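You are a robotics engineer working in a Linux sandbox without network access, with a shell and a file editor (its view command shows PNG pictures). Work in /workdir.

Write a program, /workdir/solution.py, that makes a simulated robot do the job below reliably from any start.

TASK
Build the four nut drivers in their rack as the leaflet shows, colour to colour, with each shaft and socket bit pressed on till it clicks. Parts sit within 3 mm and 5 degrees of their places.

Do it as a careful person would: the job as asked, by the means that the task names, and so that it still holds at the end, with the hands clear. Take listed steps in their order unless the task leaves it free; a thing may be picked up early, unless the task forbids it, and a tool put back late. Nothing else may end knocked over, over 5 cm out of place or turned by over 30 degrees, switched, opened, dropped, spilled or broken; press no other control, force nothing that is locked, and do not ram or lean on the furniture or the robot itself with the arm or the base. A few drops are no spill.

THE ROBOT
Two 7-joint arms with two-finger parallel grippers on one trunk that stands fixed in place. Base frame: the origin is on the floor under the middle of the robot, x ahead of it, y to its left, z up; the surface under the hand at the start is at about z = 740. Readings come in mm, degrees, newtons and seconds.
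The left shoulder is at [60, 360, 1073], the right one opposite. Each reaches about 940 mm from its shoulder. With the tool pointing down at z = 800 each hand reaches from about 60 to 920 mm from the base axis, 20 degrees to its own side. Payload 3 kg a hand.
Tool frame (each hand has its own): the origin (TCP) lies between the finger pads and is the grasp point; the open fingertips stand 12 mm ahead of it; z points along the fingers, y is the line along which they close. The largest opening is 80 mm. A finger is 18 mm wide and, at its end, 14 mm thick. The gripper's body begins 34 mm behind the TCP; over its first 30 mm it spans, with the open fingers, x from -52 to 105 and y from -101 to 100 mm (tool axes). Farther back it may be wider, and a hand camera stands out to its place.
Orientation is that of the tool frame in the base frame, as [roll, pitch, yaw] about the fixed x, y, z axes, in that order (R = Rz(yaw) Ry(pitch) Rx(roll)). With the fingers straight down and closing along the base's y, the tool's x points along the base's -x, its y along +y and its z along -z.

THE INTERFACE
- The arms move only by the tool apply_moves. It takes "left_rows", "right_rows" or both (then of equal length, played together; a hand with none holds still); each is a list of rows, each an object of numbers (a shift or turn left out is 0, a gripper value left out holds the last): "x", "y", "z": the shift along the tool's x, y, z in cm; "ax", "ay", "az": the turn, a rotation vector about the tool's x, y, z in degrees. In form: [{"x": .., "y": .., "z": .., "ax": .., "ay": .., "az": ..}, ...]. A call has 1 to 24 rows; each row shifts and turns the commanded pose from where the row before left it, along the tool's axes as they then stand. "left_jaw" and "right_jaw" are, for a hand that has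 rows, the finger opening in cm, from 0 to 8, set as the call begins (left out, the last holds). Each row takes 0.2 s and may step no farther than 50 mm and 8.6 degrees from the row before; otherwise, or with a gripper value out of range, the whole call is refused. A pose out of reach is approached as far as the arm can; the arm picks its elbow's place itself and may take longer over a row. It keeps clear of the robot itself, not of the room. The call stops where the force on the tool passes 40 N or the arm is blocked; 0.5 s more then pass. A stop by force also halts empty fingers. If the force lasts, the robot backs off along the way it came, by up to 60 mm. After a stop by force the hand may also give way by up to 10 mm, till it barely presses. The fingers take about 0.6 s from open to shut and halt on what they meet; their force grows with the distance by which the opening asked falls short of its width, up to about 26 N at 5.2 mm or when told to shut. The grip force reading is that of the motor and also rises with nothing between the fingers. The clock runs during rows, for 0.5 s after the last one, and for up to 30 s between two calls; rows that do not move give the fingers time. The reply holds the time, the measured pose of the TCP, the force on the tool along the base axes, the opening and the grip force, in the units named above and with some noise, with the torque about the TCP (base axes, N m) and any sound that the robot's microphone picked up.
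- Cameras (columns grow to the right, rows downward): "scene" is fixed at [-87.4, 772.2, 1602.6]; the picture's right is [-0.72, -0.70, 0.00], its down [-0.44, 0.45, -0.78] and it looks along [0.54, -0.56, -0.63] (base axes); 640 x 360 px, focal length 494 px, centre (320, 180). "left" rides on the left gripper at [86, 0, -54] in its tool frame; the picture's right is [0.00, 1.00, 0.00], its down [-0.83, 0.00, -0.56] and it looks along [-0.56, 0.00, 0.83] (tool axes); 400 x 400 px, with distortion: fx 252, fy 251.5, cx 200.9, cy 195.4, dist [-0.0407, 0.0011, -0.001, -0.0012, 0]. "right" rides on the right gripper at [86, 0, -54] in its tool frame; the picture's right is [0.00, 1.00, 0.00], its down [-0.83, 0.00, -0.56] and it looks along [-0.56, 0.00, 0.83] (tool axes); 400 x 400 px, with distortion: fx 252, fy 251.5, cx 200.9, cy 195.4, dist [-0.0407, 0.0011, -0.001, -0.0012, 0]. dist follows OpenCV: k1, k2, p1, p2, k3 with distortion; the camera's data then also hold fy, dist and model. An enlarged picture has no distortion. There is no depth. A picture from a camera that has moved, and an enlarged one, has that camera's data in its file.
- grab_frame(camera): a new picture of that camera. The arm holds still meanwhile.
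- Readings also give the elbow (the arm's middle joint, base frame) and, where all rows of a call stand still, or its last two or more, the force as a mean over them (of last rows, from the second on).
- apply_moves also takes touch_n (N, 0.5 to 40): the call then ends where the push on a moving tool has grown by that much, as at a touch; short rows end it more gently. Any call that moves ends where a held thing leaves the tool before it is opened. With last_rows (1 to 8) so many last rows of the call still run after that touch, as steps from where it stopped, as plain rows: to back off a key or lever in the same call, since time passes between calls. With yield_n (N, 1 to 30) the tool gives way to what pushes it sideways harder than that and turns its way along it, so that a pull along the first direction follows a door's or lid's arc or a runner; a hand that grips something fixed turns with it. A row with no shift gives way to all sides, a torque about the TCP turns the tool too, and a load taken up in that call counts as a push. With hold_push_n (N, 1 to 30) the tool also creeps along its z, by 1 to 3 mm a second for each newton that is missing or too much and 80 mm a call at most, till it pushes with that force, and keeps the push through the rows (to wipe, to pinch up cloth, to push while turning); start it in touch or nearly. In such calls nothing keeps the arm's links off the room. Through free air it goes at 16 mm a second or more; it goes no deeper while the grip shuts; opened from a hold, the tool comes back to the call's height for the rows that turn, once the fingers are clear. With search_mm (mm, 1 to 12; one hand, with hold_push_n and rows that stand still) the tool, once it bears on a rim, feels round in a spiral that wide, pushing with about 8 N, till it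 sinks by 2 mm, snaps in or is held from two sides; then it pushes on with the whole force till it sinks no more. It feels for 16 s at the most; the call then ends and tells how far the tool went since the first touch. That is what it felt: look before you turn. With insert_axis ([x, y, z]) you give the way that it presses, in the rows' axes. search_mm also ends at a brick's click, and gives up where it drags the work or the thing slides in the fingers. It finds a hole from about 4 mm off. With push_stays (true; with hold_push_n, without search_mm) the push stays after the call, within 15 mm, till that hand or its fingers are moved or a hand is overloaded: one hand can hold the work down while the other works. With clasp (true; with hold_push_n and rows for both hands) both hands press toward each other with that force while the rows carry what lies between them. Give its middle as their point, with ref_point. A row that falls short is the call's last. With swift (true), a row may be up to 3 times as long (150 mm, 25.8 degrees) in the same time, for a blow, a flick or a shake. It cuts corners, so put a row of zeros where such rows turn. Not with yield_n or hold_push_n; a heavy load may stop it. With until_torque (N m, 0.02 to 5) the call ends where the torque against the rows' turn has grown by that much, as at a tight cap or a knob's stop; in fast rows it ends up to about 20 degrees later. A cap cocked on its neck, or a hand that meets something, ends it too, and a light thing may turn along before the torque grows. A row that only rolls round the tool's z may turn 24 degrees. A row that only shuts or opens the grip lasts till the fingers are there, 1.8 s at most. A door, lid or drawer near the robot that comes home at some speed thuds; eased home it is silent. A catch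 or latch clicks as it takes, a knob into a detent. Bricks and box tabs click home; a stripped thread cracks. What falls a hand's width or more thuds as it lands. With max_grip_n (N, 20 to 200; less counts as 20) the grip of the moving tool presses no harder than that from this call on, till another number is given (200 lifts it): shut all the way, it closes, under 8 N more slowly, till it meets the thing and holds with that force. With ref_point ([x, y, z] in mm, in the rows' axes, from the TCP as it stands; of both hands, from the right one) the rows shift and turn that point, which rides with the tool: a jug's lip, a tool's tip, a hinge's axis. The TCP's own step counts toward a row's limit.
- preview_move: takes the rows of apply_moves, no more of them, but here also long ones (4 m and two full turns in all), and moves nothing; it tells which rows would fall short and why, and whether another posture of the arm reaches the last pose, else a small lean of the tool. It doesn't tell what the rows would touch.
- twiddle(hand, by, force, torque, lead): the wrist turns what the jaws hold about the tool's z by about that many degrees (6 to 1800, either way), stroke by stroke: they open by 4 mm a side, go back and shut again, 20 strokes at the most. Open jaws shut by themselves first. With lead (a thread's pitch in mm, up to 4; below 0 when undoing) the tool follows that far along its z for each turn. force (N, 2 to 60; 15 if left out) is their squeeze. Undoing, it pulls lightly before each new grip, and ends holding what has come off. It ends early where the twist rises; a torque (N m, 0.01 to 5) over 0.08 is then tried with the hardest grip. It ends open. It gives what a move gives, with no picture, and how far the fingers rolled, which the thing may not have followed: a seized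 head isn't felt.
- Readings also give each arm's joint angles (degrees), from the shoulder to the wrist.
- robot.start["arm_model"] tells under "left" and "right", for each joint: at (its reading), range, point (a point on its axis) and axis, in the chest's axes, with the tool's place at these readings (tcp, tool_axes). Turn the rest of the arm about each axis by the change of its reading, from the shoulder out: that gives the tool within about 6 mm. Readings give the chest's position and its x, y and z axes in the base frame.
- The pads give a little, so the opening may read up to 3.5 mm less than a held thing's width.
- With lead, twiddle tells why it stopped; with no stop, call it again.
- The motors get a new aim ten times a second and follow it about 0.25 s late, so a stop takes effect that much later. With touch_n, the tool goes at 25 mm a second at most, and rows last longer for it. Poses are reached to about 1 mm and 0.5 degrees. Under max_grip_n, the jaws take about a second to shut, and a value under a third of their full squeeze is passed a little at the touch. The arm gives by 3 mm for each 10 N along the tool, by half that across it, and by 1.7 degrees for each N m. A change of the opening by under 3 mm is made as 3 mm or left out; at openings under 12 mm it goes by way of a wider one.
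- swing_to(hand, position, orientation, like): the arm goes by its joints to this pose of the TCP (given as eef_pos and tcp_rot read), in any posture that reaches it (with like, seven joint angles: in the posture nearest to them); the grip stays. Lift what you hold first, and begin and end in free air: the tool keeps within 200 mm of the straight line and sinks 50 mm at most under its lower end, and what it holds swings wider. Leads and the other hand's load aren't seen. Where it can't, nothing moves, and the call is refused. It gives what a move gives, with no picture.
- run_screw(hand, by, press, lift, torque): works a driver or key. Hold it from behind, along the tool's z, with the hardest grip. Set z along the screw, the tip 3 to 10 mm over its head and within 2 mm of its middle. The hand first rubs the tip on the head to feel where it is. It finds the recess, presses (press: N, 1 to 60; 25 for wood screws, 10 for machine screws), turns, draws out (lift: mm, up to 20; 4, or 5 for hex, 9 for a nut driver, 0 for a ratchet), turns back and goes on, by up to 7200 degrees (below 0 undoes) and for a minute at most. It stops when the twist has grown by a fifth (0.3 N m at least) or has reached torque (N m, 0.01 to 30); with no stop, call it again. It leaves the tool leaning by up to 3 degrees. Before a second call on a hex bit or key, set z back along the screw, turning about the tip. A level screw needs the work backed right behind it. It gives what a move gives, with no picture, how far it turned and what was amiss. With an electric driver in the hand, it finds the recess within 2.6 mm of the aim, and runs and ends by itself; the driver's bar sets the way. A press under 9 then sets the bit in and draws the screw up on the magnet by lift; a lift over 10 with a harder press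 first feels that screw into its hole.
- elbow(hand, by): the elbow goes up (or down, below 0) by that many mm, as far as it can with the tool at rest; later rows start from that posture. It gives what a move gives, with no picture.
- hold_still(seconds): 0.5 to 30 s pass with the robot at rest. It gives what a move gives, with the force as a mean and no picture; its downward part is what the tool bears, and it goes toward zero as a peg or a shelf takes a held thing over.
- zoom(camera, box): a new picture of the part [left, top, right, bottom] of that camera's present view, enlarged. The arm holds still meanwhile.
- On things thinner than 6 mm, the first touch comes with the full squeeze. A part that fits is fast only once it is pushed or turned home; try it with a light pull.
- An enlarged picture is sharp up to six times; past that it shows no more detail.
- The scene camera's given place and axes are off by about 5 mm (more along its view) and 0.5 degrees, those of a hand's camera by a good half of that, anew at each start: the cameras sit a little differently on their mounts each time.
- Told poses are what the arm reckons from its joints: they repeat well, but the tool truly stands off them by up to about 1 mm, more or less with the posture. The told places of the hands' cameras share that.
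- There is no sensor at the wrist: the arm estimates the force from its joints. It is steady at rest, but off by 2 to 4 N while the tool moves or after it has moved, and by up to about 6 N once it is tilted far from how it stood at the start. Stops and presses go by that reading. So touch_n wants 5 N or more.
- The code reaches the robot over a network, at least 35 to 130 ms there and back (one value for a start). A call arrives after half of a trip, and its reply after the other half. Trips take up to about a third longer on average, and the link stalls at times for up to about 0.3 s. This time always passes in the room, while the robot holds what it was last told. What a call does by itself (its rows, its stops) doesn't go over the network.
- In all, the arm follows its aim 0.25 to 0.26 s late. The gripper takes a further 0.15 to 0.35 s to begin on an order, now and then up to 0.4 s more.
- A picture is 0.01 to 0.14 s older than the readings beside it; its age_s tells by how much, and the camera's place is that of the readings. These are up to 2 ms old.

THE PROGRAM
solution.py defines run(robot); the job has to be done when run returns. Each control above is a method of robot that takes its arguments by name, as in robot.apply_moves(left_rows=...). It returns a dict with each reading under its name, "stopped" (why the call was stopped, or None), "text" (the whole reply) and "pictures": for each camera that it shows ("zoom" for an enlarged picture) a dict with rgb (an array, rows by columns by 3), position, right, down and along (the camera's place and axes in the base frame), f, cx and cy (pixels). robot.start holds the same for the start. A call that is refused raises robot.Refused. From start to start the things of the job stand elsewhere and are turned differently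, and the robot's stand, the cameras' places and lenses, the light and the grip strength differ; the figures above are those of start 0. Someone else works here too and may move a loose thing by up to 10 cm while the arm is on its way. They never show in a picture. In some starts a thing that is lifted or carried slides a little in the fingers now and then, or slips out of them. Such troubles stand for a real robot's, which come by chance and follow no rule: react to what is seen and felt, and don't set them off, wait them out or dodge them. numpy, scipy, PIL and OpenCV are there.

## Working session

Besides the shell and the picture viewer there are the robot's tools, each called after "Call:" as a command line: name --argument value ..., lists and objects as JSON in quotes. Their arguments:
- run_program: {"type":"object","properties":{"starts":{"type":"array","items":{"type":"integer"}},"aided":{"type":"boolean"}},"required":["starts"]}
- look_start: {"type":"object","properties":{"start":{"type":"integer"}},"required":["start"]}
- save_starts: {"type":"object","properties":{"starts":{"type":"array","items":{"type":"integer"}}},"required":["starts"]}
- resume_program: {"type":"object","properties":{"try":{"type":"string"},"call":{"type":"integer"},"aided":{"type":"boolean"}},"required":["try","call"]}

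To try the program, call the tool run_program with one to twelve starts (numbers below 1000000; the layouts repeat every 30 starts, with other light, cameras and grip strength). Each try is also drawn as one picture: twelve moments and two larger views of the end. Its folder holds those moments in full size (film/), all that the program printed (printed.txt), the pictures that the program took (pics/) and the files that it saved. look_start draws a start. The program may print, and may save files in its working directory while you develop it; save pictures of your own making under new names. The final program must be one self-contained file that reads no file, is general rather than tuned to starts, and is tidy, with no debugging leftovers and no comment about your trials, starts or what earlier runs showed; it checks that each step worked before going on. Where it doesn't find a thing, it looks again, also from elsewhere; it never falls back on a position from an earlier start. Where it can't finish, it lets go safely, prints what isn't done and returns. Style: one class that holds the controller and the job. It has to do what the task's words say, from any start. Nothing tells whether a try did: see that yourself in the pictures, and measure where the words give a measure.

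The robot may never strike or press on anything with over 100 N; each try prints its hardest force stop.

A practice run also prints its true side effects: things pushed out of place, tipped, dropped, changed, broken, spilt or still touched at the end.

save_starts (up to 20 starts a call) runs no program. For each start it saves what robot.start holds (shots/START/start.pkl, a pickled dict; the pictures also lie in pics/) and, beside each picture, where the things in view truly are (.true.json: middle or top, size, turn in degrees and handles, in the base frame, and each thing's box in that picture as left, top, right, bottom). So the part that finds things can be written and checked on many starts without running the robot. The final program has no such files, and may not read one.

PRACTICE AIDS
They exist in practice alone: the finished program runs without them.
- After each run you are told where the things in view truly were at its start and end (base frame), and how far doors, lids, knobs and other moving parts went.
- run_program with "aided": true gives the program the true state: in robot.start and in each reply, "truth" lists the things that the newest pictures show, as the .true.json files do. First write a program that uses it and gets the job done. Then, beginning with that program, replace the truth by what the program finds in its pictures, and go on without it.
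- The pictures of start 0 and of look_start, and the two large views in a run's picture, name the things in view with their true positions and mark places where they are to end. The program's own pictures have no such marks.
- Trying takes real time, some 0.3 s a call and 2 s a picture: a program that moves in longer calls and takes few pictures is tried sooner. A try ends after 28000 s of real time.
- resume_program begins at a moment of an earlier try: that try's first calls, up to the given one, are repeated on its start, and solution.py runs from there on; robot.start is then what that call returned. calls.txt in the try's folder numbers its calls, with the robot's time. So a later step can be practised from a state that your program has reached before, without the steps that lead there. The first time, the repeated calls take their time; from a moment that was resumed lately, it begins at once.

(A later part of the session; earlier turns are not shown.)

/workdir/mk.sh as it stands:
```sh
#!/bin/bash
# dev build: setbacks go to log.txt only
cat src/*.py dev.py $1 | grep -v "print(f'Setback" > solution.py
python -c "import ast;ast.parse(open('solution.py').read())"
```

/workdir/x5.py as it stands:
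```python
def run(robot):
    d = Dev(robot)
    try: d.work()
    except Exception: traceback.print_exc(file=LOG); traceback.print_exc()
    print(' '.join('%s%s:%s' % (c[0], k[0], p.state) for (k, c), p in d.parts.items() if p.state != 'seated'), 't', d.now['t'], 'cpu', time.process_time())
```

Call:
run_program --starts '[193,194,195,196,197,198,200,201,202,203,206,208]'

```text
start 193: the program ran to its end; ended at 1026 s after 653 calls; force stops 0; side effects: none; picture: runs/038_start193/film.png
truly, at the start (base frame, mm): red driver handle middle [580.0, -345.0, 762.0], turned -90.0 degrees; yellow driver handle middle [580.0, 140.0, 762.0], turned -90.0 degrees; green driver handle middle [580.0, -280.0, 762.0], turned -90.0 degrees; blue driver handle middle [580.0, 205.0, 762.0], turned -90.0 degrees; red driver shaft middle [470.0, 90.0, 800.0], turned -90.0 degrees; red socket bit middle [462.0, -374.0, 755.0], turned -11.0 degrees; yellow driver shaft middle [470.0, -10.0, 800.0], turned -90.0 degrees; yellow socket bit middle [713.0, -71.0, 747.0], turned 39.0 degrees; green driver shaft middle [470.0, 140.0, 800.0], turned -90.0 degrees; green socket bit middle [488.0, -303.0, 757.0], turned 11.0 degrees; blue driver shaft middle [470.0, 40.0, 800.0], turned -90.0 degrees; blue socket bit middle [485.0, -91.0, 758.0], turned 175.0 degrees; driver board middle [550.0, -70.0, 762.0], turned -90.0 degrees; driver rack middle [595.0, -70.0, 772.0], turned -90.0 degrees; nut driver leaflet middle [823.0, -77.0, 873.0], turned -93.0 degrees
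truly, at the end (base frame, mm): yellow driver handle middle [595.0, -38.0, 808.0], turned -115.0 degrees; blue driver handle middle [595.0, -166.0, 808.0], turned -117.0 degrees; red driver shaft middle [595.0, 26.0, 870.0], turned -58.0 degrees; yellow driver shaft middle [595.0, -38.0, 870.0], turned -153.0 degrees; yellow socket bit middle [595.0, -38.0, 923.0], turned 125.0 degrees; green driver shaft middle [596.0, -102.0, 870.0], turned -22.0 degrees; blue driver shaft middle [595.0, -166.0, 870.0], turned -129.0 degrees; blue socket bit middle [595.0, -166.0, 923.0], turned 59.0 degrees
All four nut drivers are built in their rack.

start 194: the program ran to its end; ended at 901 s after 605 calls; force stops 0; side effects: none; picture: runs/038_start194/film.png
truly, at the start (base frame, mm): red driver handle middle [480.0, -245.0, 762.0], turned -90.0 degrees; yellow driver handle middle [480.0, 240.0, 762.0], turned -90.0 degrees; green driver handle middle [480.0, -180.0, 762.0], turned -90.0 degrees; blue driver handle middle [480.0, 305.0, 762.0], turned -90.0 degrees; red driver shaft middle [370.0, 190.0, 800.0], turned -90.0 degrees; red socket bit middle [293.0, 269.0, 746.0], turned 165.0 degrees; yellow driver shaft middle [370.0, 90.0, 800.0], turned -90.0 degrees; yellow socket bit middle [338.0, -126.0, 756.0], turned 173.0 degrees; green driver shaft middle [370.0, 240.0, 800.0], turned -90.0 degrees; green socket bit middle [499.0, -140.0, 757.0], turned 68.0 degrees; blue driver shaft middle [370.0, 140.0, 800.0], turned -90.0 degrees; blue socket bit middle [350.0, -210.0, 758.0], turned 73.0 degrees; yellow t-shirt middle [723.0, -420.0, 772.0], its own corners (two of the hem, then the upper outer ends) [[644.0, -425.0, 741.0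], [716.0, -416.0, 741.0], [772.0, -519.0, 741.0], [668.0, -344.0, 741.0]], the middle of its top edge [807.0, -443.0, 745.0], 20% lying open; nut driver leaflet middle [737.0, 28.0, 873.0], turned -77.0 degrees; driver rack middle [495.0, 30.0, 772.0], turned -90.0 degrees; driver board middle [450.0, 30.0, 762.0], turned -90.0 degrees
truly, at the end (base frame, mm): red driver handle middle [495.0, 126.0, 808.0], turned -26.0 degrees; yellow driver handle middle [495.0, 62.0, 808.0], turned 60.0 degrees; green driver handle middle [496.0, -2.0, 808.0], turned 151.0 degrees; blue driver handle middle [494.0, -66.0, 808.0], turned 85.0 degrees; red driver shaft middle [495.0, 126.0, 870.0], turned 82.0 degrees; red socket bit middle [495.0, 126.0, 923.0], turned -89.0 degrees; yellow driver shaft middle [495.0, 62.0, 870.0], turned 75.0 degrees; yellow socket bit middle [495.0, 62.0, 923.0], turned 169.0 degrees; green driver shaft middle [496.0, -2.0, 870.0], turned -148.0 degrees; green socket bit middle [496.0, -2.0, 923.0], turned -50.0 degrees; blue driver shaft middle [494.0, -66.0, 870.0], turned 31.0 degrees; blue socket bit middle [495.0, -66.0, 923.0], turned 39.0 degrees; new gear middle [590.0, -700.0, 767.0], turned -90.0 degrees
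All four nut drivers are built in their rack.

start 195: the program ran to its end; ended at 919 s after 597 calls; force stops 0; side effects: none; picture: runs/038_start195/film.png
truly, at the start (base frame, mm): red driver handle middle [480.0, -295.0, 762.0], turned -90.0 degrees; yellow driver handle middle [480.0, 190.0, 762.0], turned -90.0 degrees; green driver handle middle [480.0, -230.0, 762.0], turned -90.0 degrees; blue driver handle middle [480.0, 255.0, 762.0], turned -90.0 degrees; red driver shaft middle [370.0, 140.0, 800.0], turned -90.0 degrees; red socket bit middle [296.0, 110.0, 746.0], turned 53.0 degrees; yellow driver shaft middle [370.0, 40.0, 800.0], turned -90.0 degrees; yellow socket bit middle [312.0, -179.0, 747.0], turned -99.0 degrees; green driver shaft middle [370.0, 190.0, 800.0], turned -90.0 degrees; green socket bit middle [580.0, -183.0, 752.0], turned -17.0 degrees; blue driver shaft middle [370.0, 90.0, 800.0], turned -90.0 degrees; blue socket bit middle [504.0, -381.0, 749.0], turned -108.0 degrees; nut driver leaflet middle [738.0, 89.0, 873.0], turned -79.0 degrees; driver rack middle [495.0, -20.0, 772.0], turned -90.0 degrees; driver board middle [450.0, -20.0, 762.0], turned -90.0 degrees; yellow t-shirt middle [723.0, -471.0, 772.0], its own corners (two of the hem, then the upper outer ends) [[644.0, -475.0, 741.0], [716.0, -467.0, 741.0], [772.0, -569.0, 741.0], [668.0, -394.0, 741.0]], the middle of its top edge [807.0, -493.0, 745.0], 20% lying open
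truly, at the end (base frame, mm): red driver handle middle [495.0, 75.0, 808.0], turned 151.0 degrees; yellow driver handle middle [495.0, 12.0, 808.0], turned -119.0 degrees; green driver handle middle [495.0, -53.0, 808.0], turned 140.0 degrees; blue driver handle middle [495.0, -116.0, 808.0], turned -119.0 degrees; red driver shaft middle [495.0, 75.0, 870.0], turned 78.0 degrees; red socket bit middle [495.0, 75.0, 923.0], turned -93.0 degrees; yellow driver shaft middle [495.0, 12.0, 870.0], turned -73.0 degrees; yellow socket bit middle [495.0, 12.0, 923.0], turned -155.0 degrees; green driver shaft middle [495.0, -53.0, 870.0], turned 79.0 degrees; green socket bit middle [495.0, -53.0, 923.0], turned 87.0 degrees; blue driver shaft middle [495.0, -116.0, 870.0], turned -45.0 degrees; blue socket bit middle [495.0, -116.0, 923.0], turned 45.0 degrees; new gear middle [590.0, -750.0, 767.0], turned -90.0 degrees; yellow t-shirt middle [723.0, -471.0, 772.0], its own corners (two of the hem, then the upper outer ends) [[644.0, -475.0, 741.0], [716.0, -467.0, 741.0], [772.0, -569.0, 741.0], [668.0, -394.0, 741.0]], the middle of its top edge [807.0, -493.0, 745.0], 20% lying open
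All four nut drivers are built in their rack.

start 196: the program ran to its end; ended at 919 s after 626 calls; force stops 0; side effects: none; picture: runs/038_start196/film.png
truly, at the start (base frame, mm): red driver handle middle [630.0, -195.0, 762.0], turned -90.0 degrees; yellow driver handle middle [630.0, 290.0, 762.0], turned -90.0 degrees; green driver handle middle [630.0, -130.0, 762.0], turned -90.0 degrees; blue driver handle middle [630.0, 355.0, 762.0], turned -90.0 degrees; red driver shaft middle [520.0, 240.0, 800.0], turned -90.0 degrees; red socket bit middle [757.0, 128.0, 746.0], turned -173.0 degrees; yellow driver shaft middle [520.0, 140.0, 800.0], turned -90.0 degrees; yellow socket bit middle [556.0, -142.0, 756.0], turned 36.0 degrees; green driver shaft middle [520.0, 290.0, 800.0], turned -90.0 degrees; green socket bit middle [446.0, 303.0, 748.0], turned 57.0 degrees; blue driver shaft middle [520.0, 190.0, 800.0], turned -90.0 degrees; blue socket bit middle [455.0, -190.0, 749.0], turned 104.0 degrees; driver rack middle [645.0, 80.0, 772.0], turned -90.0 degrees; driver board middle [600.0, 80.0, 762.0], turned -90.0 degrees; yellow t-shirt middle [873.0, -370.0, 772.0], its own corners (two of the hem, then the upper outer ends) [[794.0, -375.0, 741.0], [866.0, -366.0, 741.0], [922.0, -469.0, 741.0], [818.0, -293.0, 741.0]], the middle of its top edge [957.0, -393.0, 745.0], 20% lying open
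truly, at the end (base frame, mm): red driver handle middle [645.0, 177.0, 808.0], turned -25.0 degrees; yellow driver handle middle [645.0, 111.0, 808.0], turned 76.0 degrees; green driver handle middle [646.0, 48.0, 808.0], turned 151.0 degrees; blue driver handle middle [645.0, -16.0, 808.0], turned -117.0 degrees; red driver shaft middle [645.0, 177.0, 870.0], turned -62.0 degrees; red socket bit middle [645.0, 177.0, 923.0], turned -143.0 degrees; yellow driver shaft middle [645.0, 111.0, 870.0], turned -27.0 degrees; yellow socket bit middle [645.0, 111.0, 923.0], turned -26.0 degrees; green driver shaft middle [646.0, 48.0, 870.0], turned -48.0 degrees; green socket bit middle [646.0, 48.0, 923.0], turned -130.0 degrees; blue driver shaft middle [645.0, -16.0, 870.0], turned -127.0 degrees; blue socket bit middle [645.0, -16.0, 923.0], turned -120.0 degrees
All four nut drivers are built in their rack.

start 197: the program ran to its end; ended at 1071 s after 697 calls; force stops 0; side effects: none; picture: runs/038_start197/film.png
truly, at the start (base frame, mm): red driver handle middle [630.0, -345.0, 762.0], turned -90.0 degrees; yellow driver handle middle [630.0, 140.0, 762.0], turned -90.0 degrees; green driver handle middle [630.0, -280.0, 762.0], turned -90.0 degrees; blue driver handle middle [630.0, 205.0, 762.0], turned -90.0 degrees; red driver shaft middle [520.0, 90.0, 800.0], turned -90.0 degrees; red socket bit middle [501.0, -238.0, 755.0], turned -120.0 degrees; yellow driver shaft middle [520.0, -10.0, 800.0], turned -90.0 degrees; yellow socket bit middle [578.0, -113.0, 756.0], turned -7.0 degrees; green driver shaft middle [520.0, 140.0, 800.0], turned -90.0 degrees; green socket bit middle [572.0, -158.0, 757.0], turned -82.0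 degrees; blue driver shaft middle [520.0, 40.0, 800.0], turned -90.0 degrees; blue socket bit middle [731.0, -10.0, 754.0], turned 3.0 degrees; driver rack middle [645.0, -70.0, 772.0], turned -90.0 degrees; driver board middle [600.0, -70.0, 762.0], turned -90.0 degrees
truly, at the end (base frame, mm): red driver handle middle [646.0, 26.0, 808.0], turned -10.0 degrees; yellow driver handle middle [646.0, -38.0, 808.0], turned 119.0 degrees; green driver handle middle [646.0, -101.0, 808.0], turned -43.0 degrees; blue driver handle middle [645.0, -166.0, 808.0], turned -120.0 degrees; red driver shaft middle [646.0, 26.0, 870.0], turned -117.0 degrees; red socket bit middle [646.0, 26.0, 923.0], turned -33.0 degrees; yellow driver shaft middle [646.0, -38.0, 870.0], turned -165.0 degrees; yellow socket bit middle [646.0, -38.0, 923.0], turned -166.0 degrees; green driver shaft middle [646.0, -101.0, 870.0], turned -75.0 degrees; green socket bit middle [646.0, -101.0, 923.0], turned -79.0 degrees; blue driver shaft middle [645.0, -166.0, 870.0], turned -135.0 degrees; blue socket bit middle [646.0, -166.0, 923.0], turned 40.0 degrees
Setback with the yellow handle: it slipped out of the fingers.
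Setback with the blue bit: it is not where it was.
All four nut drivers are built in their rack.

start 198: the program ran to its end; ended at 960 s after 629 calls; force stops 0; side effects: none; picture: runs/038_start198/film.png
truly, at the start (base frame, mm): red driver handle middle [530.0, -295.0, 762.0], turned -90.0 degrees; yellow driver handle middle [530.0, 190.0, 762.0], turned -90.0 degrees; green driver handle middle [530.0, -230.0, 762.0], turned -90.0 degrees; blue driver handle middle [530.0, 255.0, 762.0], turned -90.0 degrees; red driver shaft middle [420.0, 140.0, 800.0], turned -90.0 degrees; red socket bit middle [654.0, -392.0, 746.0], turned 123.0 degrees; yellow driver shaft middle [420.0, 40.0, 800.0], turned -90.0 degrees; yellow socket bit middle [526.0, -356.0, 747.0], turned -20.0 degrees; green driver shaft middle [420.0, 190.0, 800.0], turned -90.0 degrees; green socket bit middle [461.0, -77.0, 757.0], turned -63.0 degrees; blue driver shaft middle [420.0, 90.0, 800.0], turned -90.0 degrees; blue socket bit middle [430.0, -320.0, 758.0], turned 23.0 degrees; driver rack middle [545.0, -20.0, 772.0], turned -90.0 degrees; nut driver leaflet middle [765.0, 18.0, 873.0], turned -82.0 degrees; yellow t-shirt middle [773.0, -470.0, 772.0], its own corners (two of the hem, then the upper outer ends) [[694.0, -475.0, 741.0], [766.0, -466.0, 741.0], [822.0, -569.0, 741.0], [719.0, -394.0, 741.0]], the middle of its top edge [857.0, -493.0, 745.0], 20% lying open; driver board middle [500.0, -20.0, 762.0], turned -90.0 degrees
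truly, at the end (base frame, mm): red driver handle middle [546.0, 76.0, 808.0], turned 155.0 degrees; yellow driver handle middle [546.0, 12.0, 808.0], turned -120.0 degrees; green driver handle middle [544.0, -52.0, 808.0], turned 150.0 degrees; blue driver handle middle [546.0, -116.0, 808.0], turned -119.0 degrees; red driver shaft middle [546.0, 76.0, 870.0], turned 80.0 degrees; red socket bit middle [546.0, 76.0, 923.0], turned 86.0 degrees; yellow driver shaft middle [546.0, 12.0, 870.0], turned -75.0 degrees; yellow socket bit middle [546.0, 12.0, 923.0], turned 8.0 degrees; green driver shaft middle [544.0, -52.0, 870.0], turned 75.0 degrees; green socket bit middle [544.0, -52.0, 923.0], turned 80.0 degrees; blue driver shaft middle [546.0, -116.0, 870.0], turned -134.0 degrees; blue socket bit middle [546.0, -116.0, 923.0], turned 53.0 degrees; new gear middle [640.0, -750.0, 767.0], turned -90.0 degrees
All four nut drivers are built in their rack.

start 200: the program ran to its end; ended at 963 s after 644 calls; force stops 0; side effects: none; picture: runs/038_start200/film.png
truly, at the start (base frame, mm): red driver handle middle [530.0, -395.0, 762.0], turned -90.0 degrees; yellow driver handle middle [530.0, 90.0, 762.0], turned -90.0 degrees; green driver handle middle [530.0, -330.0, 762.0], turned -90.0 degrees; blue driver handle middle [530.0, 155.0, 762.0], turned -90.0 degrees; red driver shaft middle [420.0, 40.0, 800.0], turned -90.0 degrees; red socket bit middle [551.0, -486.0, 746.0], turned -172.0 degrees; yellow driver shaft middle [420.0, -60.0, 800.0], turned -90.0 degrees; yellow socket bit middle [389.0, -14.0, 756.0], turned 76.0 degrees; green driver shaft middle [420.0, 90.0, 800.0], turned -90.0 degrees; green socket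 bit middle [343.0, 20.0, 748.0], turned 81.0 degrees; blue driver shaft middle [420.0, -10.0, 800.0], turned -90.0 degrees; blue socket bit middle [366.0, -277.0, 749.0], turned 175.0 degrees; driver rack middle [545.0, -120.0, 772.0], turned -90.0 degrees; nut driver leaflet middle [770.0, -26.0, 873.0], turned -85.0 degrees; yellow t-shirt middle [773.0, -570.0, 772.0], its own corners (two of the hem, then the upper outer ends) [[694.0, -575.0, 741.0], [766.0, -566.0, 741.0], [822.0, -669.0, 741.0], [719.0, -494.0, 741.0]], the middle of its top edge [857.0, -593.0, 745.0], 20% lying open; driver board middle [500.0, -120.0, 762.0], turned -90.0 degrees
truly, at the end (base frame, mm): red driver handle middle [545.0, -24.0, 808.0], turned -27.0 degrees; yellow driver handle middle [544.0, -88.0, 808.0], turned 65.0 degrees; green driver handle middle [545.0, -152.0, 808.0], turned -28.0 degrees; blue driver handle middle [545.0, -216.0, 808.0], turned -117.0 degrees; red driver shaft middle [545.0, -24.0, 870.0], turned -63.0 degrees; red socket bit middle [545.0, -24.0, 923.0], turned -53.0 degrees; yellow driver shaft middle [544.0, -88.0, 870.0], turned -150.0 degrees; yellow socket bit middle [544.0, -88.0, 923.0], turned -52.0 degrees; green driver shaft middle [545.0, -152.0, 870.0], turned -58.0 degrees; green socket bit middle [545.0, -152.0, 923.0], turned -62.0 degrees; blue driver shaft middle [545.0, -216.0, 870.0], turned -42.0 degrees; blue socket bit middle [545.0, -216.0, 923.0], turned -33.0 degrees
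All four nut drivers are built in their rack.

start 201: the program ran to its end; ended at 1064 s after 689 calls; force stops 0; side effects: none; picture: runs/038_start201/film.png
truly, at the start (base frame, mm): red driver handle middle [480.0, -345.0, 762.0], turned -90.0 degrees; yellow driver handle middle [480.0, 140.0, 762.0], turned -90.0 degrees; green driver handle middle [480.0, -280.0, 762.0], turned -90.0 degrees; blue driver handle middle [480.0, 205.0, 762.0], turned -90.0 degrees; red driver shaft middle [370.0, 90.0, 800.0], turned -90.0 degrees; red socket bit middle [289.0, 73.0, 746.0], turned 151.0 degrees; yellow driver shaft middle [370.0, -10.0, 800.0], turned -90.0 degrees; green driver shaft middle [370.0, 140.0, 800.0], turned -90.0 degrees; green socket bit middle [410.0, -32.0, 757.0], turned -87.0 degrees; blue driver shaft middle [370.0, 40.0, 800.0], turned -90.0 degrees; blue socket bit middle [461.0, -234.0, 758.0], turned 168.0 degrees; nut driver leaflet middle [703.0, 58.0, 873.0], turned -92.0 degrees; driver rack middle [495.0, -70.0, 772.0], turned -90.0 degrees; driver board middle [450.0, -70.0, 762.0], turned -90.0 degrees; yellow t-shirt middle [723.0, -520.0, 772.0], its own corners (two of the hem, then the upper outer ends) [[644.0, -525.0, 741.0], [716.0, -516.0, 741.0], [772.0, -619.0, 741.0], [669.0, -444.0, 741.0]], the middle of its top edge [807.0, -543.0, 745.0], 20% lying open
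truly, at the end (base frame, mm): yellow driver handle middle [496.0, -38.0, 808.0], turned -116.0 degrees; blue driver handle middle [495.0, -167.0, 808.0], turned -98.0 degrees; red driver shaft middle [495.0, 27.0, 870.0], turned 84.0 degrees; red socket bit middle [495.0, 27.0, 923.0], turned 93.0 degrees; yellow driver shaft middle [496.0, -38.0, 870.0], turned -150.0 degrees; yellow socket bit middle [496.0, -38.0, 923.0], turned -142.0 degrees; green driver shaft middle [495.0, -102.0, 870.0], turned 75.0 degrees; green socket bit middle [495.0, -102.0, 923.0], turned -98.0 degrees; blue driver shaft middle [495.0, -167.0, 870.0], turned -76.0 degrees; blue socket bit middle [495.0, -167.0, 923.0], turned 15.0 degrees; new gear middle [590.0, -800.0, 767.0], turned -90.0 degrees; yellow t-shirt middle [723.0, -520.0, 772.0], its own corners (two of the hem, then the upper outer ends) [[644.0, -525.0, 741.0], [716.0, -516.0, 741.0], [772.0, -619.0, 741.0], [669.0, -444.0, 741.0]], the middle of its top edge [807.0, -543.0, 745.0], 20% lying open
All four nut drivers are built in their rack.

start 202: the program ran to its end; ended at 950 s after 664 calls; force stops 0; side effects: none; picture: runs/038_start202/film.png
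truly, at the start (base frame, mm): red driver handle middle [580.0, -395.0, 762.0], turned -90.0 degrees; yellow driver handle middle [580.0, 90.0, 762.0], turned -90.0 degrees; green driver handle middle [580.0, -330.0, 762.0], turned -90.0 degrees; blue driver handle middle [580.0, 155.0, 762.0], turned -90.0 degrees; red driver shaft middle [470.0, 40.0, 800.0], turned -90.0 degrees; red socket bit middle [503.0, -410.0, 755.0], turned -70.0 degrees; yellow driver shaft middle [470.0, -60.0, 800.0], turned -90.0 degrees; yellow socket bit middle [398.0, -123.0, 747.0], turned 65.0 degrees; green driver shaft middle [470.0, 90.0, 800.0], turned -90.0 degrees; green socket bit middle [447.0, -361.0, 757.0], turned -113.0 degrees; blue driver shaft middle [470.0, -10.0, 800.0], turned -90.0 degrees; blue socket bit middle [419.0, -206.0, 754.0], turned 180.0 degrees; driver board middle [550.0, -120.0, 762.0], turned -90.0 degrees; driver rack middle [595.0, -120.0, 772.0], turned -90.0 degrees; nut driver leaflet middle [855.0, -10.0, 873.0], turned -88.0 degrees
truly, at the end (base frame, mm): red driver handle middle [595.0, -25.0, 808.0], turned -13.0 degrees; yellow driver handle middle [596.0, -89.0, 808.0], turned 64.0 degrees; green driver handle middle [596.0, -151.0, 808.0], turned 141.0 degrees; blue driver handle middle [596.0, -216.0, 808.0], turned -57.0 degrees; red driver shaft middle [595.0, -25.0, 870.0], turned -40.0 degrees; yellow driver shaft middle [596.0, -89.0, 870.0], turned -151.0 degrees; yellow socket bit middle [596.0, -89.0, 923.0], turned -142.0 degrees; green driver shaft middle [596.0, -151.0, 870.0], turned -177.0 degrees; blue driver shaft middle [596.0, -216.0, 870.0], turned 68.0 degrees; blue socket bit middle [596.0, -216.0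, 923.0], turned 75.0 degrees
Setback with the green shaft: it slipped out of the fingers.
All four nut drivers are built in their rack.

start 203: the program ran to its end; ended at 1062 s after 714 calls; force stops 0; side effects: none; picture: runs/038_start203/film.png
truly, at the start (base frame, mm): red driver handle middle [480.0, -345.0, 762.0], turned -90.0 degrees; yellow driver handle middle [480.0, 140.0, 762.0], turned -90.0 degrees; green driver handle middle [480.0, -280.0, 762.0], turned -90.0 degrees; blue driver handle middle [480.0, 205.0, 762.0], turned -90.0 degrees; red driver shaft middle [370.0, 90.0, 800.0], turned -90.0 degrees; red socket bit middle [347.0, -375.0, 755.0], turned -23.0 degrees; yellow driver shaft middle [370.0, -10.0, 800.0], turned -90.0 degrees; yellow socket bit middle [504.0, -394.0, 752.0], turned -78.0 degrees; green driver shaft middle [370.0, 140.0, 800.0], turned -90.0 degrees; green socket bit middle [445.0, -406.0, 748.0], turned -62.0 degrees; blue driver shaft middle [370.0, 40.0, 800.0], turned -90.0 degrees; blue socket bit middle [290.0, -70.0, 749.0], turned -136.0 degrees; driver rack middle [495.0, -70.0, 772.0], turned -90.0 degrees; driver board middle [450.0, -70.0, 762.0], turned -90.0 degrees; yellow t-shirt middle [723.0, -521.0, 772.0], its own corners (two of the hem, then the upper outer ends) [[644.0, -525.0, 741.0], [716.0, -517.0, 741.0], [772.0, -619.0, 741.0], [668.0, -444.0, 741.0]], the middle of its top edge [807.0, -543.0, 745.0], 20% lying open; nut driver leaflet middle [765.0, -80.0, 873.0], turned -99.0 degrees
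truly, at the end (base frame, mm): yellow driver handle middle [495.0, -38.0, 808.0], turned 104.0 degrees; blue driver handle middle [495.0, -166.0, 808.0], turned -122.0 degrees; red driver shaft middle [495.0, 26.0, 870.0], turned 75.0 degrees; yellow driver shaft middle [495.0, -38.0, 870.0], turned -69.0 degrees; green driver shaft middle [495.0, -103.0, 870.0], turned 78.0 degrees; blue driver shaft middle [495.0, -166.0, 870.0], turned -128.0 degrees; blue socket bit middle [495.0, -166.0, 924.0], turned 141.0 degrees; new gear middle [590.0, -800.0, 767.0], turned -90.0 degrees; yellow t-shirt middle [723.0, -521.0, 772.0], its own corners (two of the hem, then the upper outer ends) [[644.0, -525.0, 741.0], [716.0, -517.0, 741.0], [772.0, -619.0, 741.0], [668.0, -444.0, 741.0]], the middle of its top edge [807.0, -543.0, 745.0], 20% lying open
Setback with the red handle: it does not show between the fingers.
All four nut drivers are built in their rack.

start 206: the program ran to its end; ended at 1037 s after 677 calls; force stops 0; side effects: none; picture: runs/038_start206/film.png
truly, at the start (base frame, mm): red driver handle middle [580.0, -245.0, 762.0], turned -90.0 degrees; yellow driver handle middle [580.0, 240.0, 762.0], turned -90.0 degrees; green driver handle middle [580.0, -180.0, 762.0], turned -90.0 degrees; blue driver handle middle [580.0, 305.0, 762.0], turned -90.0 degrees; red driver shaft middle [470.0, 190.0, 800.0], turned -90.0 degrees; red socket bit middle [395.0, -77.0, 746.0], turned -19.0 degrees; yellow driver shaft middle [470.0, 90.0, 800.0], turned -90.0 degrees; yellow socket bit middle [412.0, 84.0, 747.0], turned -68.0 degrees; green driver shaft middle [470.0, 240.0, 800.0], turned -90.0 degrees; green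 socket bit middle [411.0, 157.0, 752.0], turned -179.0 degrees; blue driver shaft middle [470.0, 140.0, 800.0], turned -90.0 degrees; blue socket bit middle [498.0, -295.0, 749.0], turned 2.0 degrees; nut driver leaflet middle [801.0, 65.0, 873.0], turned -89.0 degrees; driver rack middle [595.0, 30.0, 772.0], turned -90.0 degrees; driver board middle [550.0, 30.0, 762.0], turned -90.0 degrees
truly, at the end (base frame, mm): red driver handle middle [596.0, 126.0, 808.0], turned -12.0 degrees; yellow driver handle middle [595.0, 63.0, 808.0], turned 60.0 degrees; green driver handle middle [596.0, -1.0, 808.0], turned -38.0 degrees; blue driver handle middle [595.0, -66.0, 808.0], turned 60.0 degrees; red driver shaft middle [596.0, 126.0, 870.0], turned -27.0 degrees; red socket bit middle [596.0, 126.0, 923.0], turned -22.0 degrees; yellow driver shaft middle [595.0, 63.0, 870.0], turned -74.0 degrees; yellow socket bit middle [595.0, 63.0, 923.0], turned -167.0 degrees; green driver shaft middle [596.0, -1.0, 870.0], turned -12.0 degrees; green socket bit middle [596.0, -1.0, 923.0], turned 85.0 degrees; blue driver shaft middle [595.0, -66.0, 870.0], turned -135.0 degrees; blue socket bit middle [595.0, -66.0, 923.0], turned 127.0 degrees; new gear middle [690.0, -700.0, 767.0], turned -90.0 degrees
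Setback with the blue handle: it is not where it was.
Setback with the yellow bit: it slipped out of the fingers.
Setback with the blue bit: the fingers met something.
All four nut drivers are built in their rack.

start 208: the program ran to its end; ended at 1147 s after 750 calls; force stops 0; side effects: none; picture: runs/038_start208/film.png
truly, at the start (base frame, mm): red driver handle middle [480.0, -245.0, 762.0], turned -90.0 degrees; yellow driver handle middle [480.0, 240.0, 762.0], turned -90.0 degrees; green driver handle middle [480.0, -180.0, 762.0], turned -90.0 degrees; blue driver handle middle [480.0, 305.0, 762.0], turned -90.0 degrees; red driver shaft middle [370.0, 190.0, 800.0], turned -90.0 degrees; red socket bit middle [536.0, -336.0, 746.0], turned -57.0 degrees; yellow driver shaft middle [370.0, 90.0, 800.0], turned -90.0 degrees; yellow socket bit middle [398.0, -303.0, 747.0], turned 46.0 degrees; green driver shaft middle [370.0, 240.0, 800.0], turned -90.0 degrees; green socket bit middle [401.0, -52.0, 757.0], turned -19.0 degrees; blue driver shaft middle [370.0, 140.0, 800.0], turned -90.0 degrees; blue socket bit middle [610.0, -291.0, 749.0], turned 136.0 degrees; yellow t-shirt middle [723.0, -420.0, 772.0], its own corners (two of the hem, then the upper outer ends) [[644.0, -425.0, 741.0], [716.0, -416.0, 741.0], [772.0, -519.0, 741.0], [668.0, -344.0, 741.0]], the middle of its top edge [807.0, -443.0, 745.0], 20% lying open; nut driver leaflet middle [771.0, 31.0, 873.0], turned -100.0 degrees; driver rack middle [495.0, 30.0, 772.0], turned -90.0 degrees; driver board middle [450.0, 30.0, 762.0], turned -90.0 degrees
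truly, at the end (base frame, mm): red driver handle middle [495.0, 126.0, 808.0], turned -146.0 degrees; yellow driver handle middle [496.0, 62.0, 808.0], turned -115.0 degrees; green driver handle middle [496.0, -2.0, 808.0], turned 145.0 degrees; blue driver handle middle [496.0, -66.0, 808.0], turned 83.0 degrees; red driver shaft middle [495.0, 126.0, 870.0], turned -148.0 degrees; red socket bit middle [495.0, 126.0, 923.0], turned 40.0 degrees; yellow driver shaft middle [496.0, 62.0, 870.0], turned 88.0 degrees; yellow socket bit middle [496.0, 62.0, 923.0], turned 95.0 degrees; green driver shaft middle [496.0, -2.0, 870.0], turned -105.0 degrees; green socket bit middle [496.0, -2.0, 923.0], turned -7.0 degrees; blue driver shaft middle [496.0, -66.0, 870.0], turned 15.0 degrees; blue socket bit middle [496.0, -66.0, 923.0], turned 108.0 degrees; new gear middle [590.0, -700.0, 767.0], turned -90.0 degrees
Setback with the yellow bit: it slipped out of the fingers.
Setback with the yellow bit: there is no place to look from.
Setback with the blue bit: it slipped out of the fingers.
All four nut drivers are built in their rack.
```

```bash
cd /workdir; ls runs/038_start203/ runs/038_start203/film; ls runs/038_start203/pics | tail -8; python -c "
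from PIL import Image
print(Image.open('runs/038_start203/film.png').size)"
```

```text
runs/038_start203/:
calls.txt
film
film.png
pics
printed.txt
solution.py

runs/038_start203/film:
00_0s.png
01_44s.png
02_73s.png
03_129s.png
04_181s.png
05_257s.png
06_320s.png
07_463s.png
08_641s.png
09_834s.png
10_925s.png
11_1062s.png
763_zoom.json
763_zoom.png
764_zoom.json
764_zoom.png
765_zoom.json
765_zoom.png
766_zoom.json
766_zoom.png
(1280, 1000)
```

View /workdir/runs/038_start203/film.png

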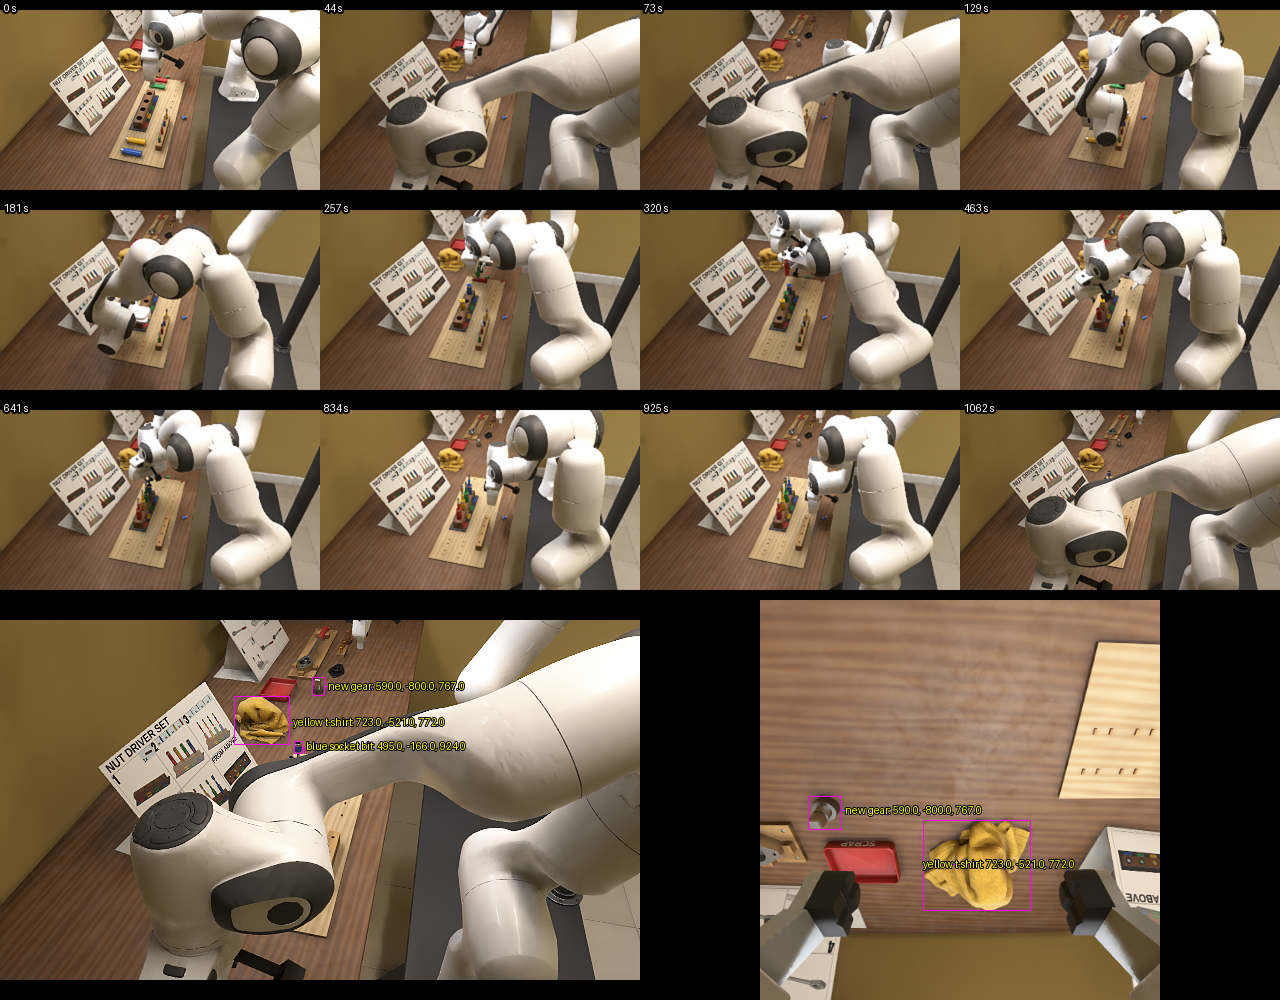

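```bash
cd /workdir; cat > endv.py <<'E'
import sys,glob,cv2,numpy as np
rows=[]
for key in sys.argv[1:]:
    r,s=key.split('.'); fs=sorted(glob.glob('runs/%03d_start%s/pics/*.png'%(int(r),s)),key=lambda f:int(f.split('/')[-1].split('_')[0]))
    z=[f for f in fs if 'zoom' in f][-13:]
    ims=[cv2.resize(cv2.imread(f),(320,320)) for f in [z[0]]+z[-4:]]
    cv2.putText(ims[0],key,(4,20),0,.7,(255,255,255),2); rows.append(np.hstack(ims))
cv2.imwrite('/tmp/m.png',np.vstack(rows))
E
python endv.py 38.193 38.201 38.202 38.203
```

```text
(no output)
```

View /tmp/m.png

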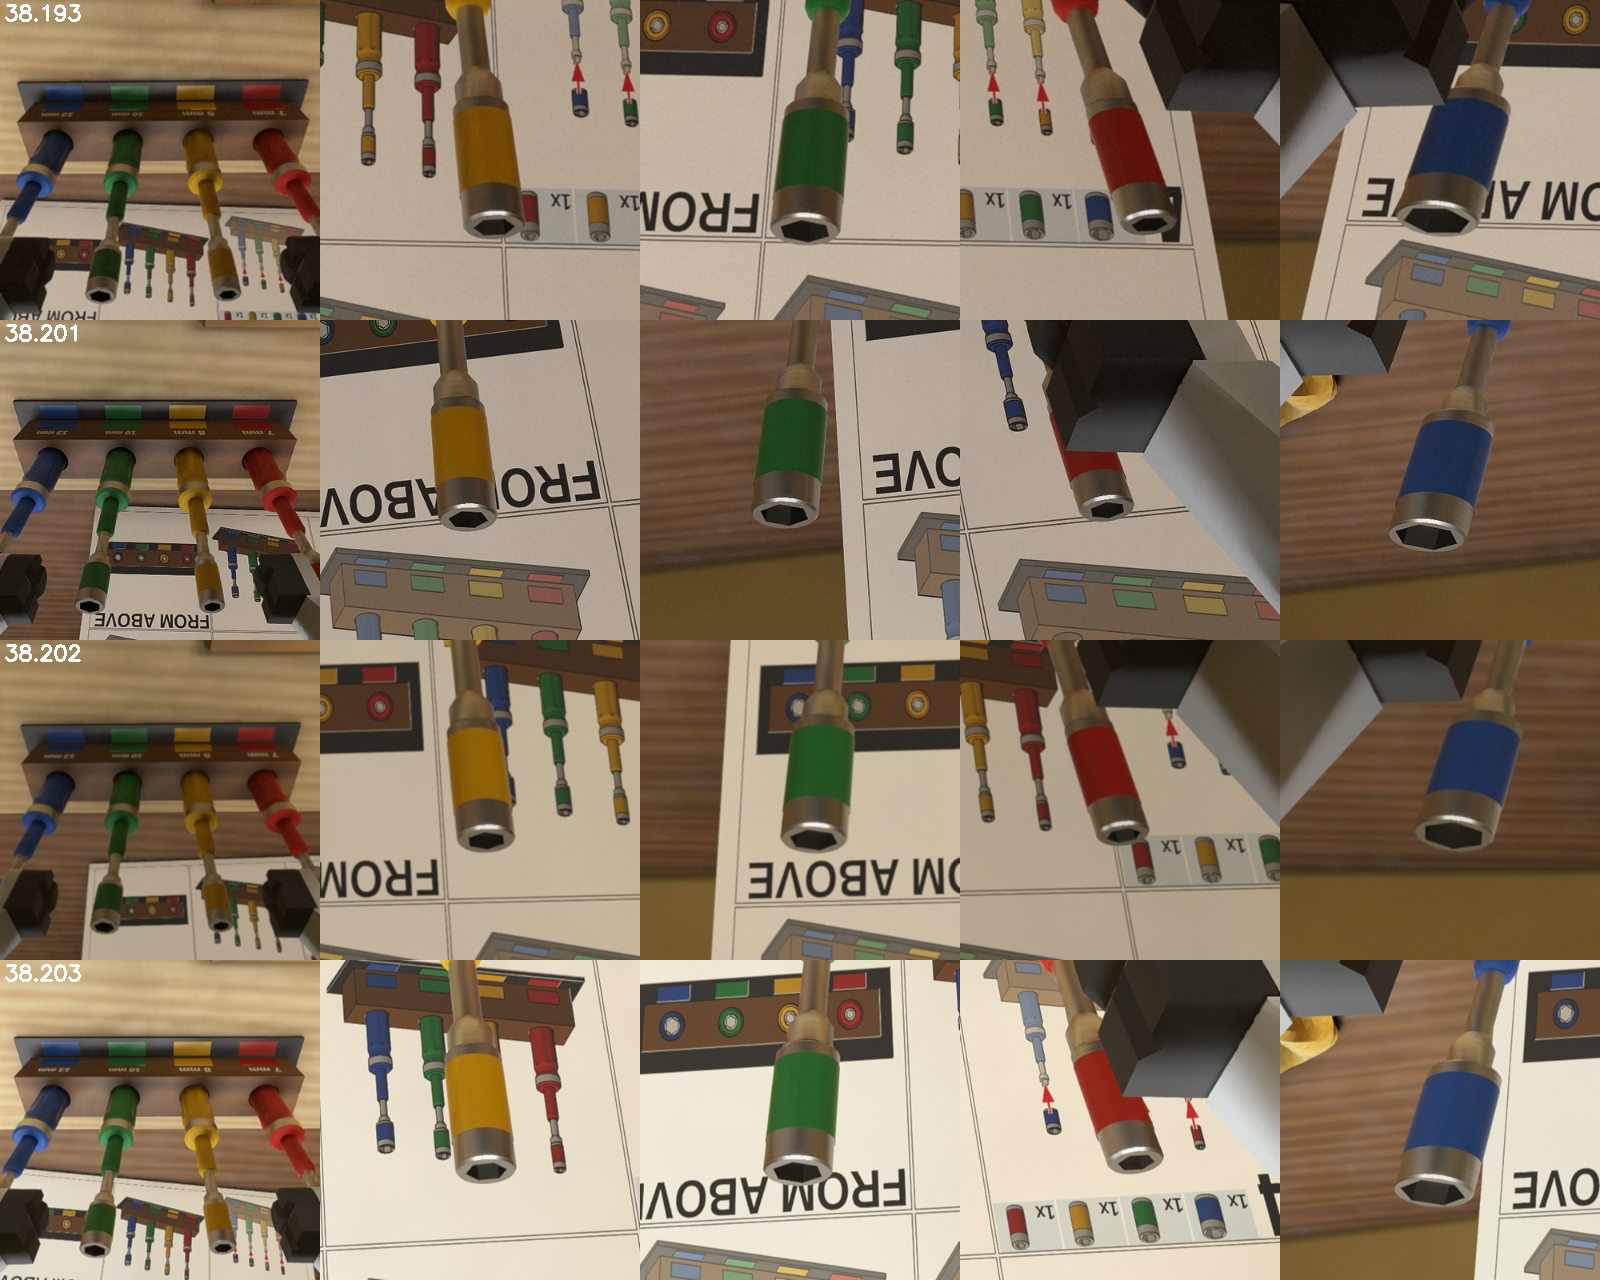

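```bash
cd /workdir; ./mk.sh x5.py
```

```text
(no output)
```

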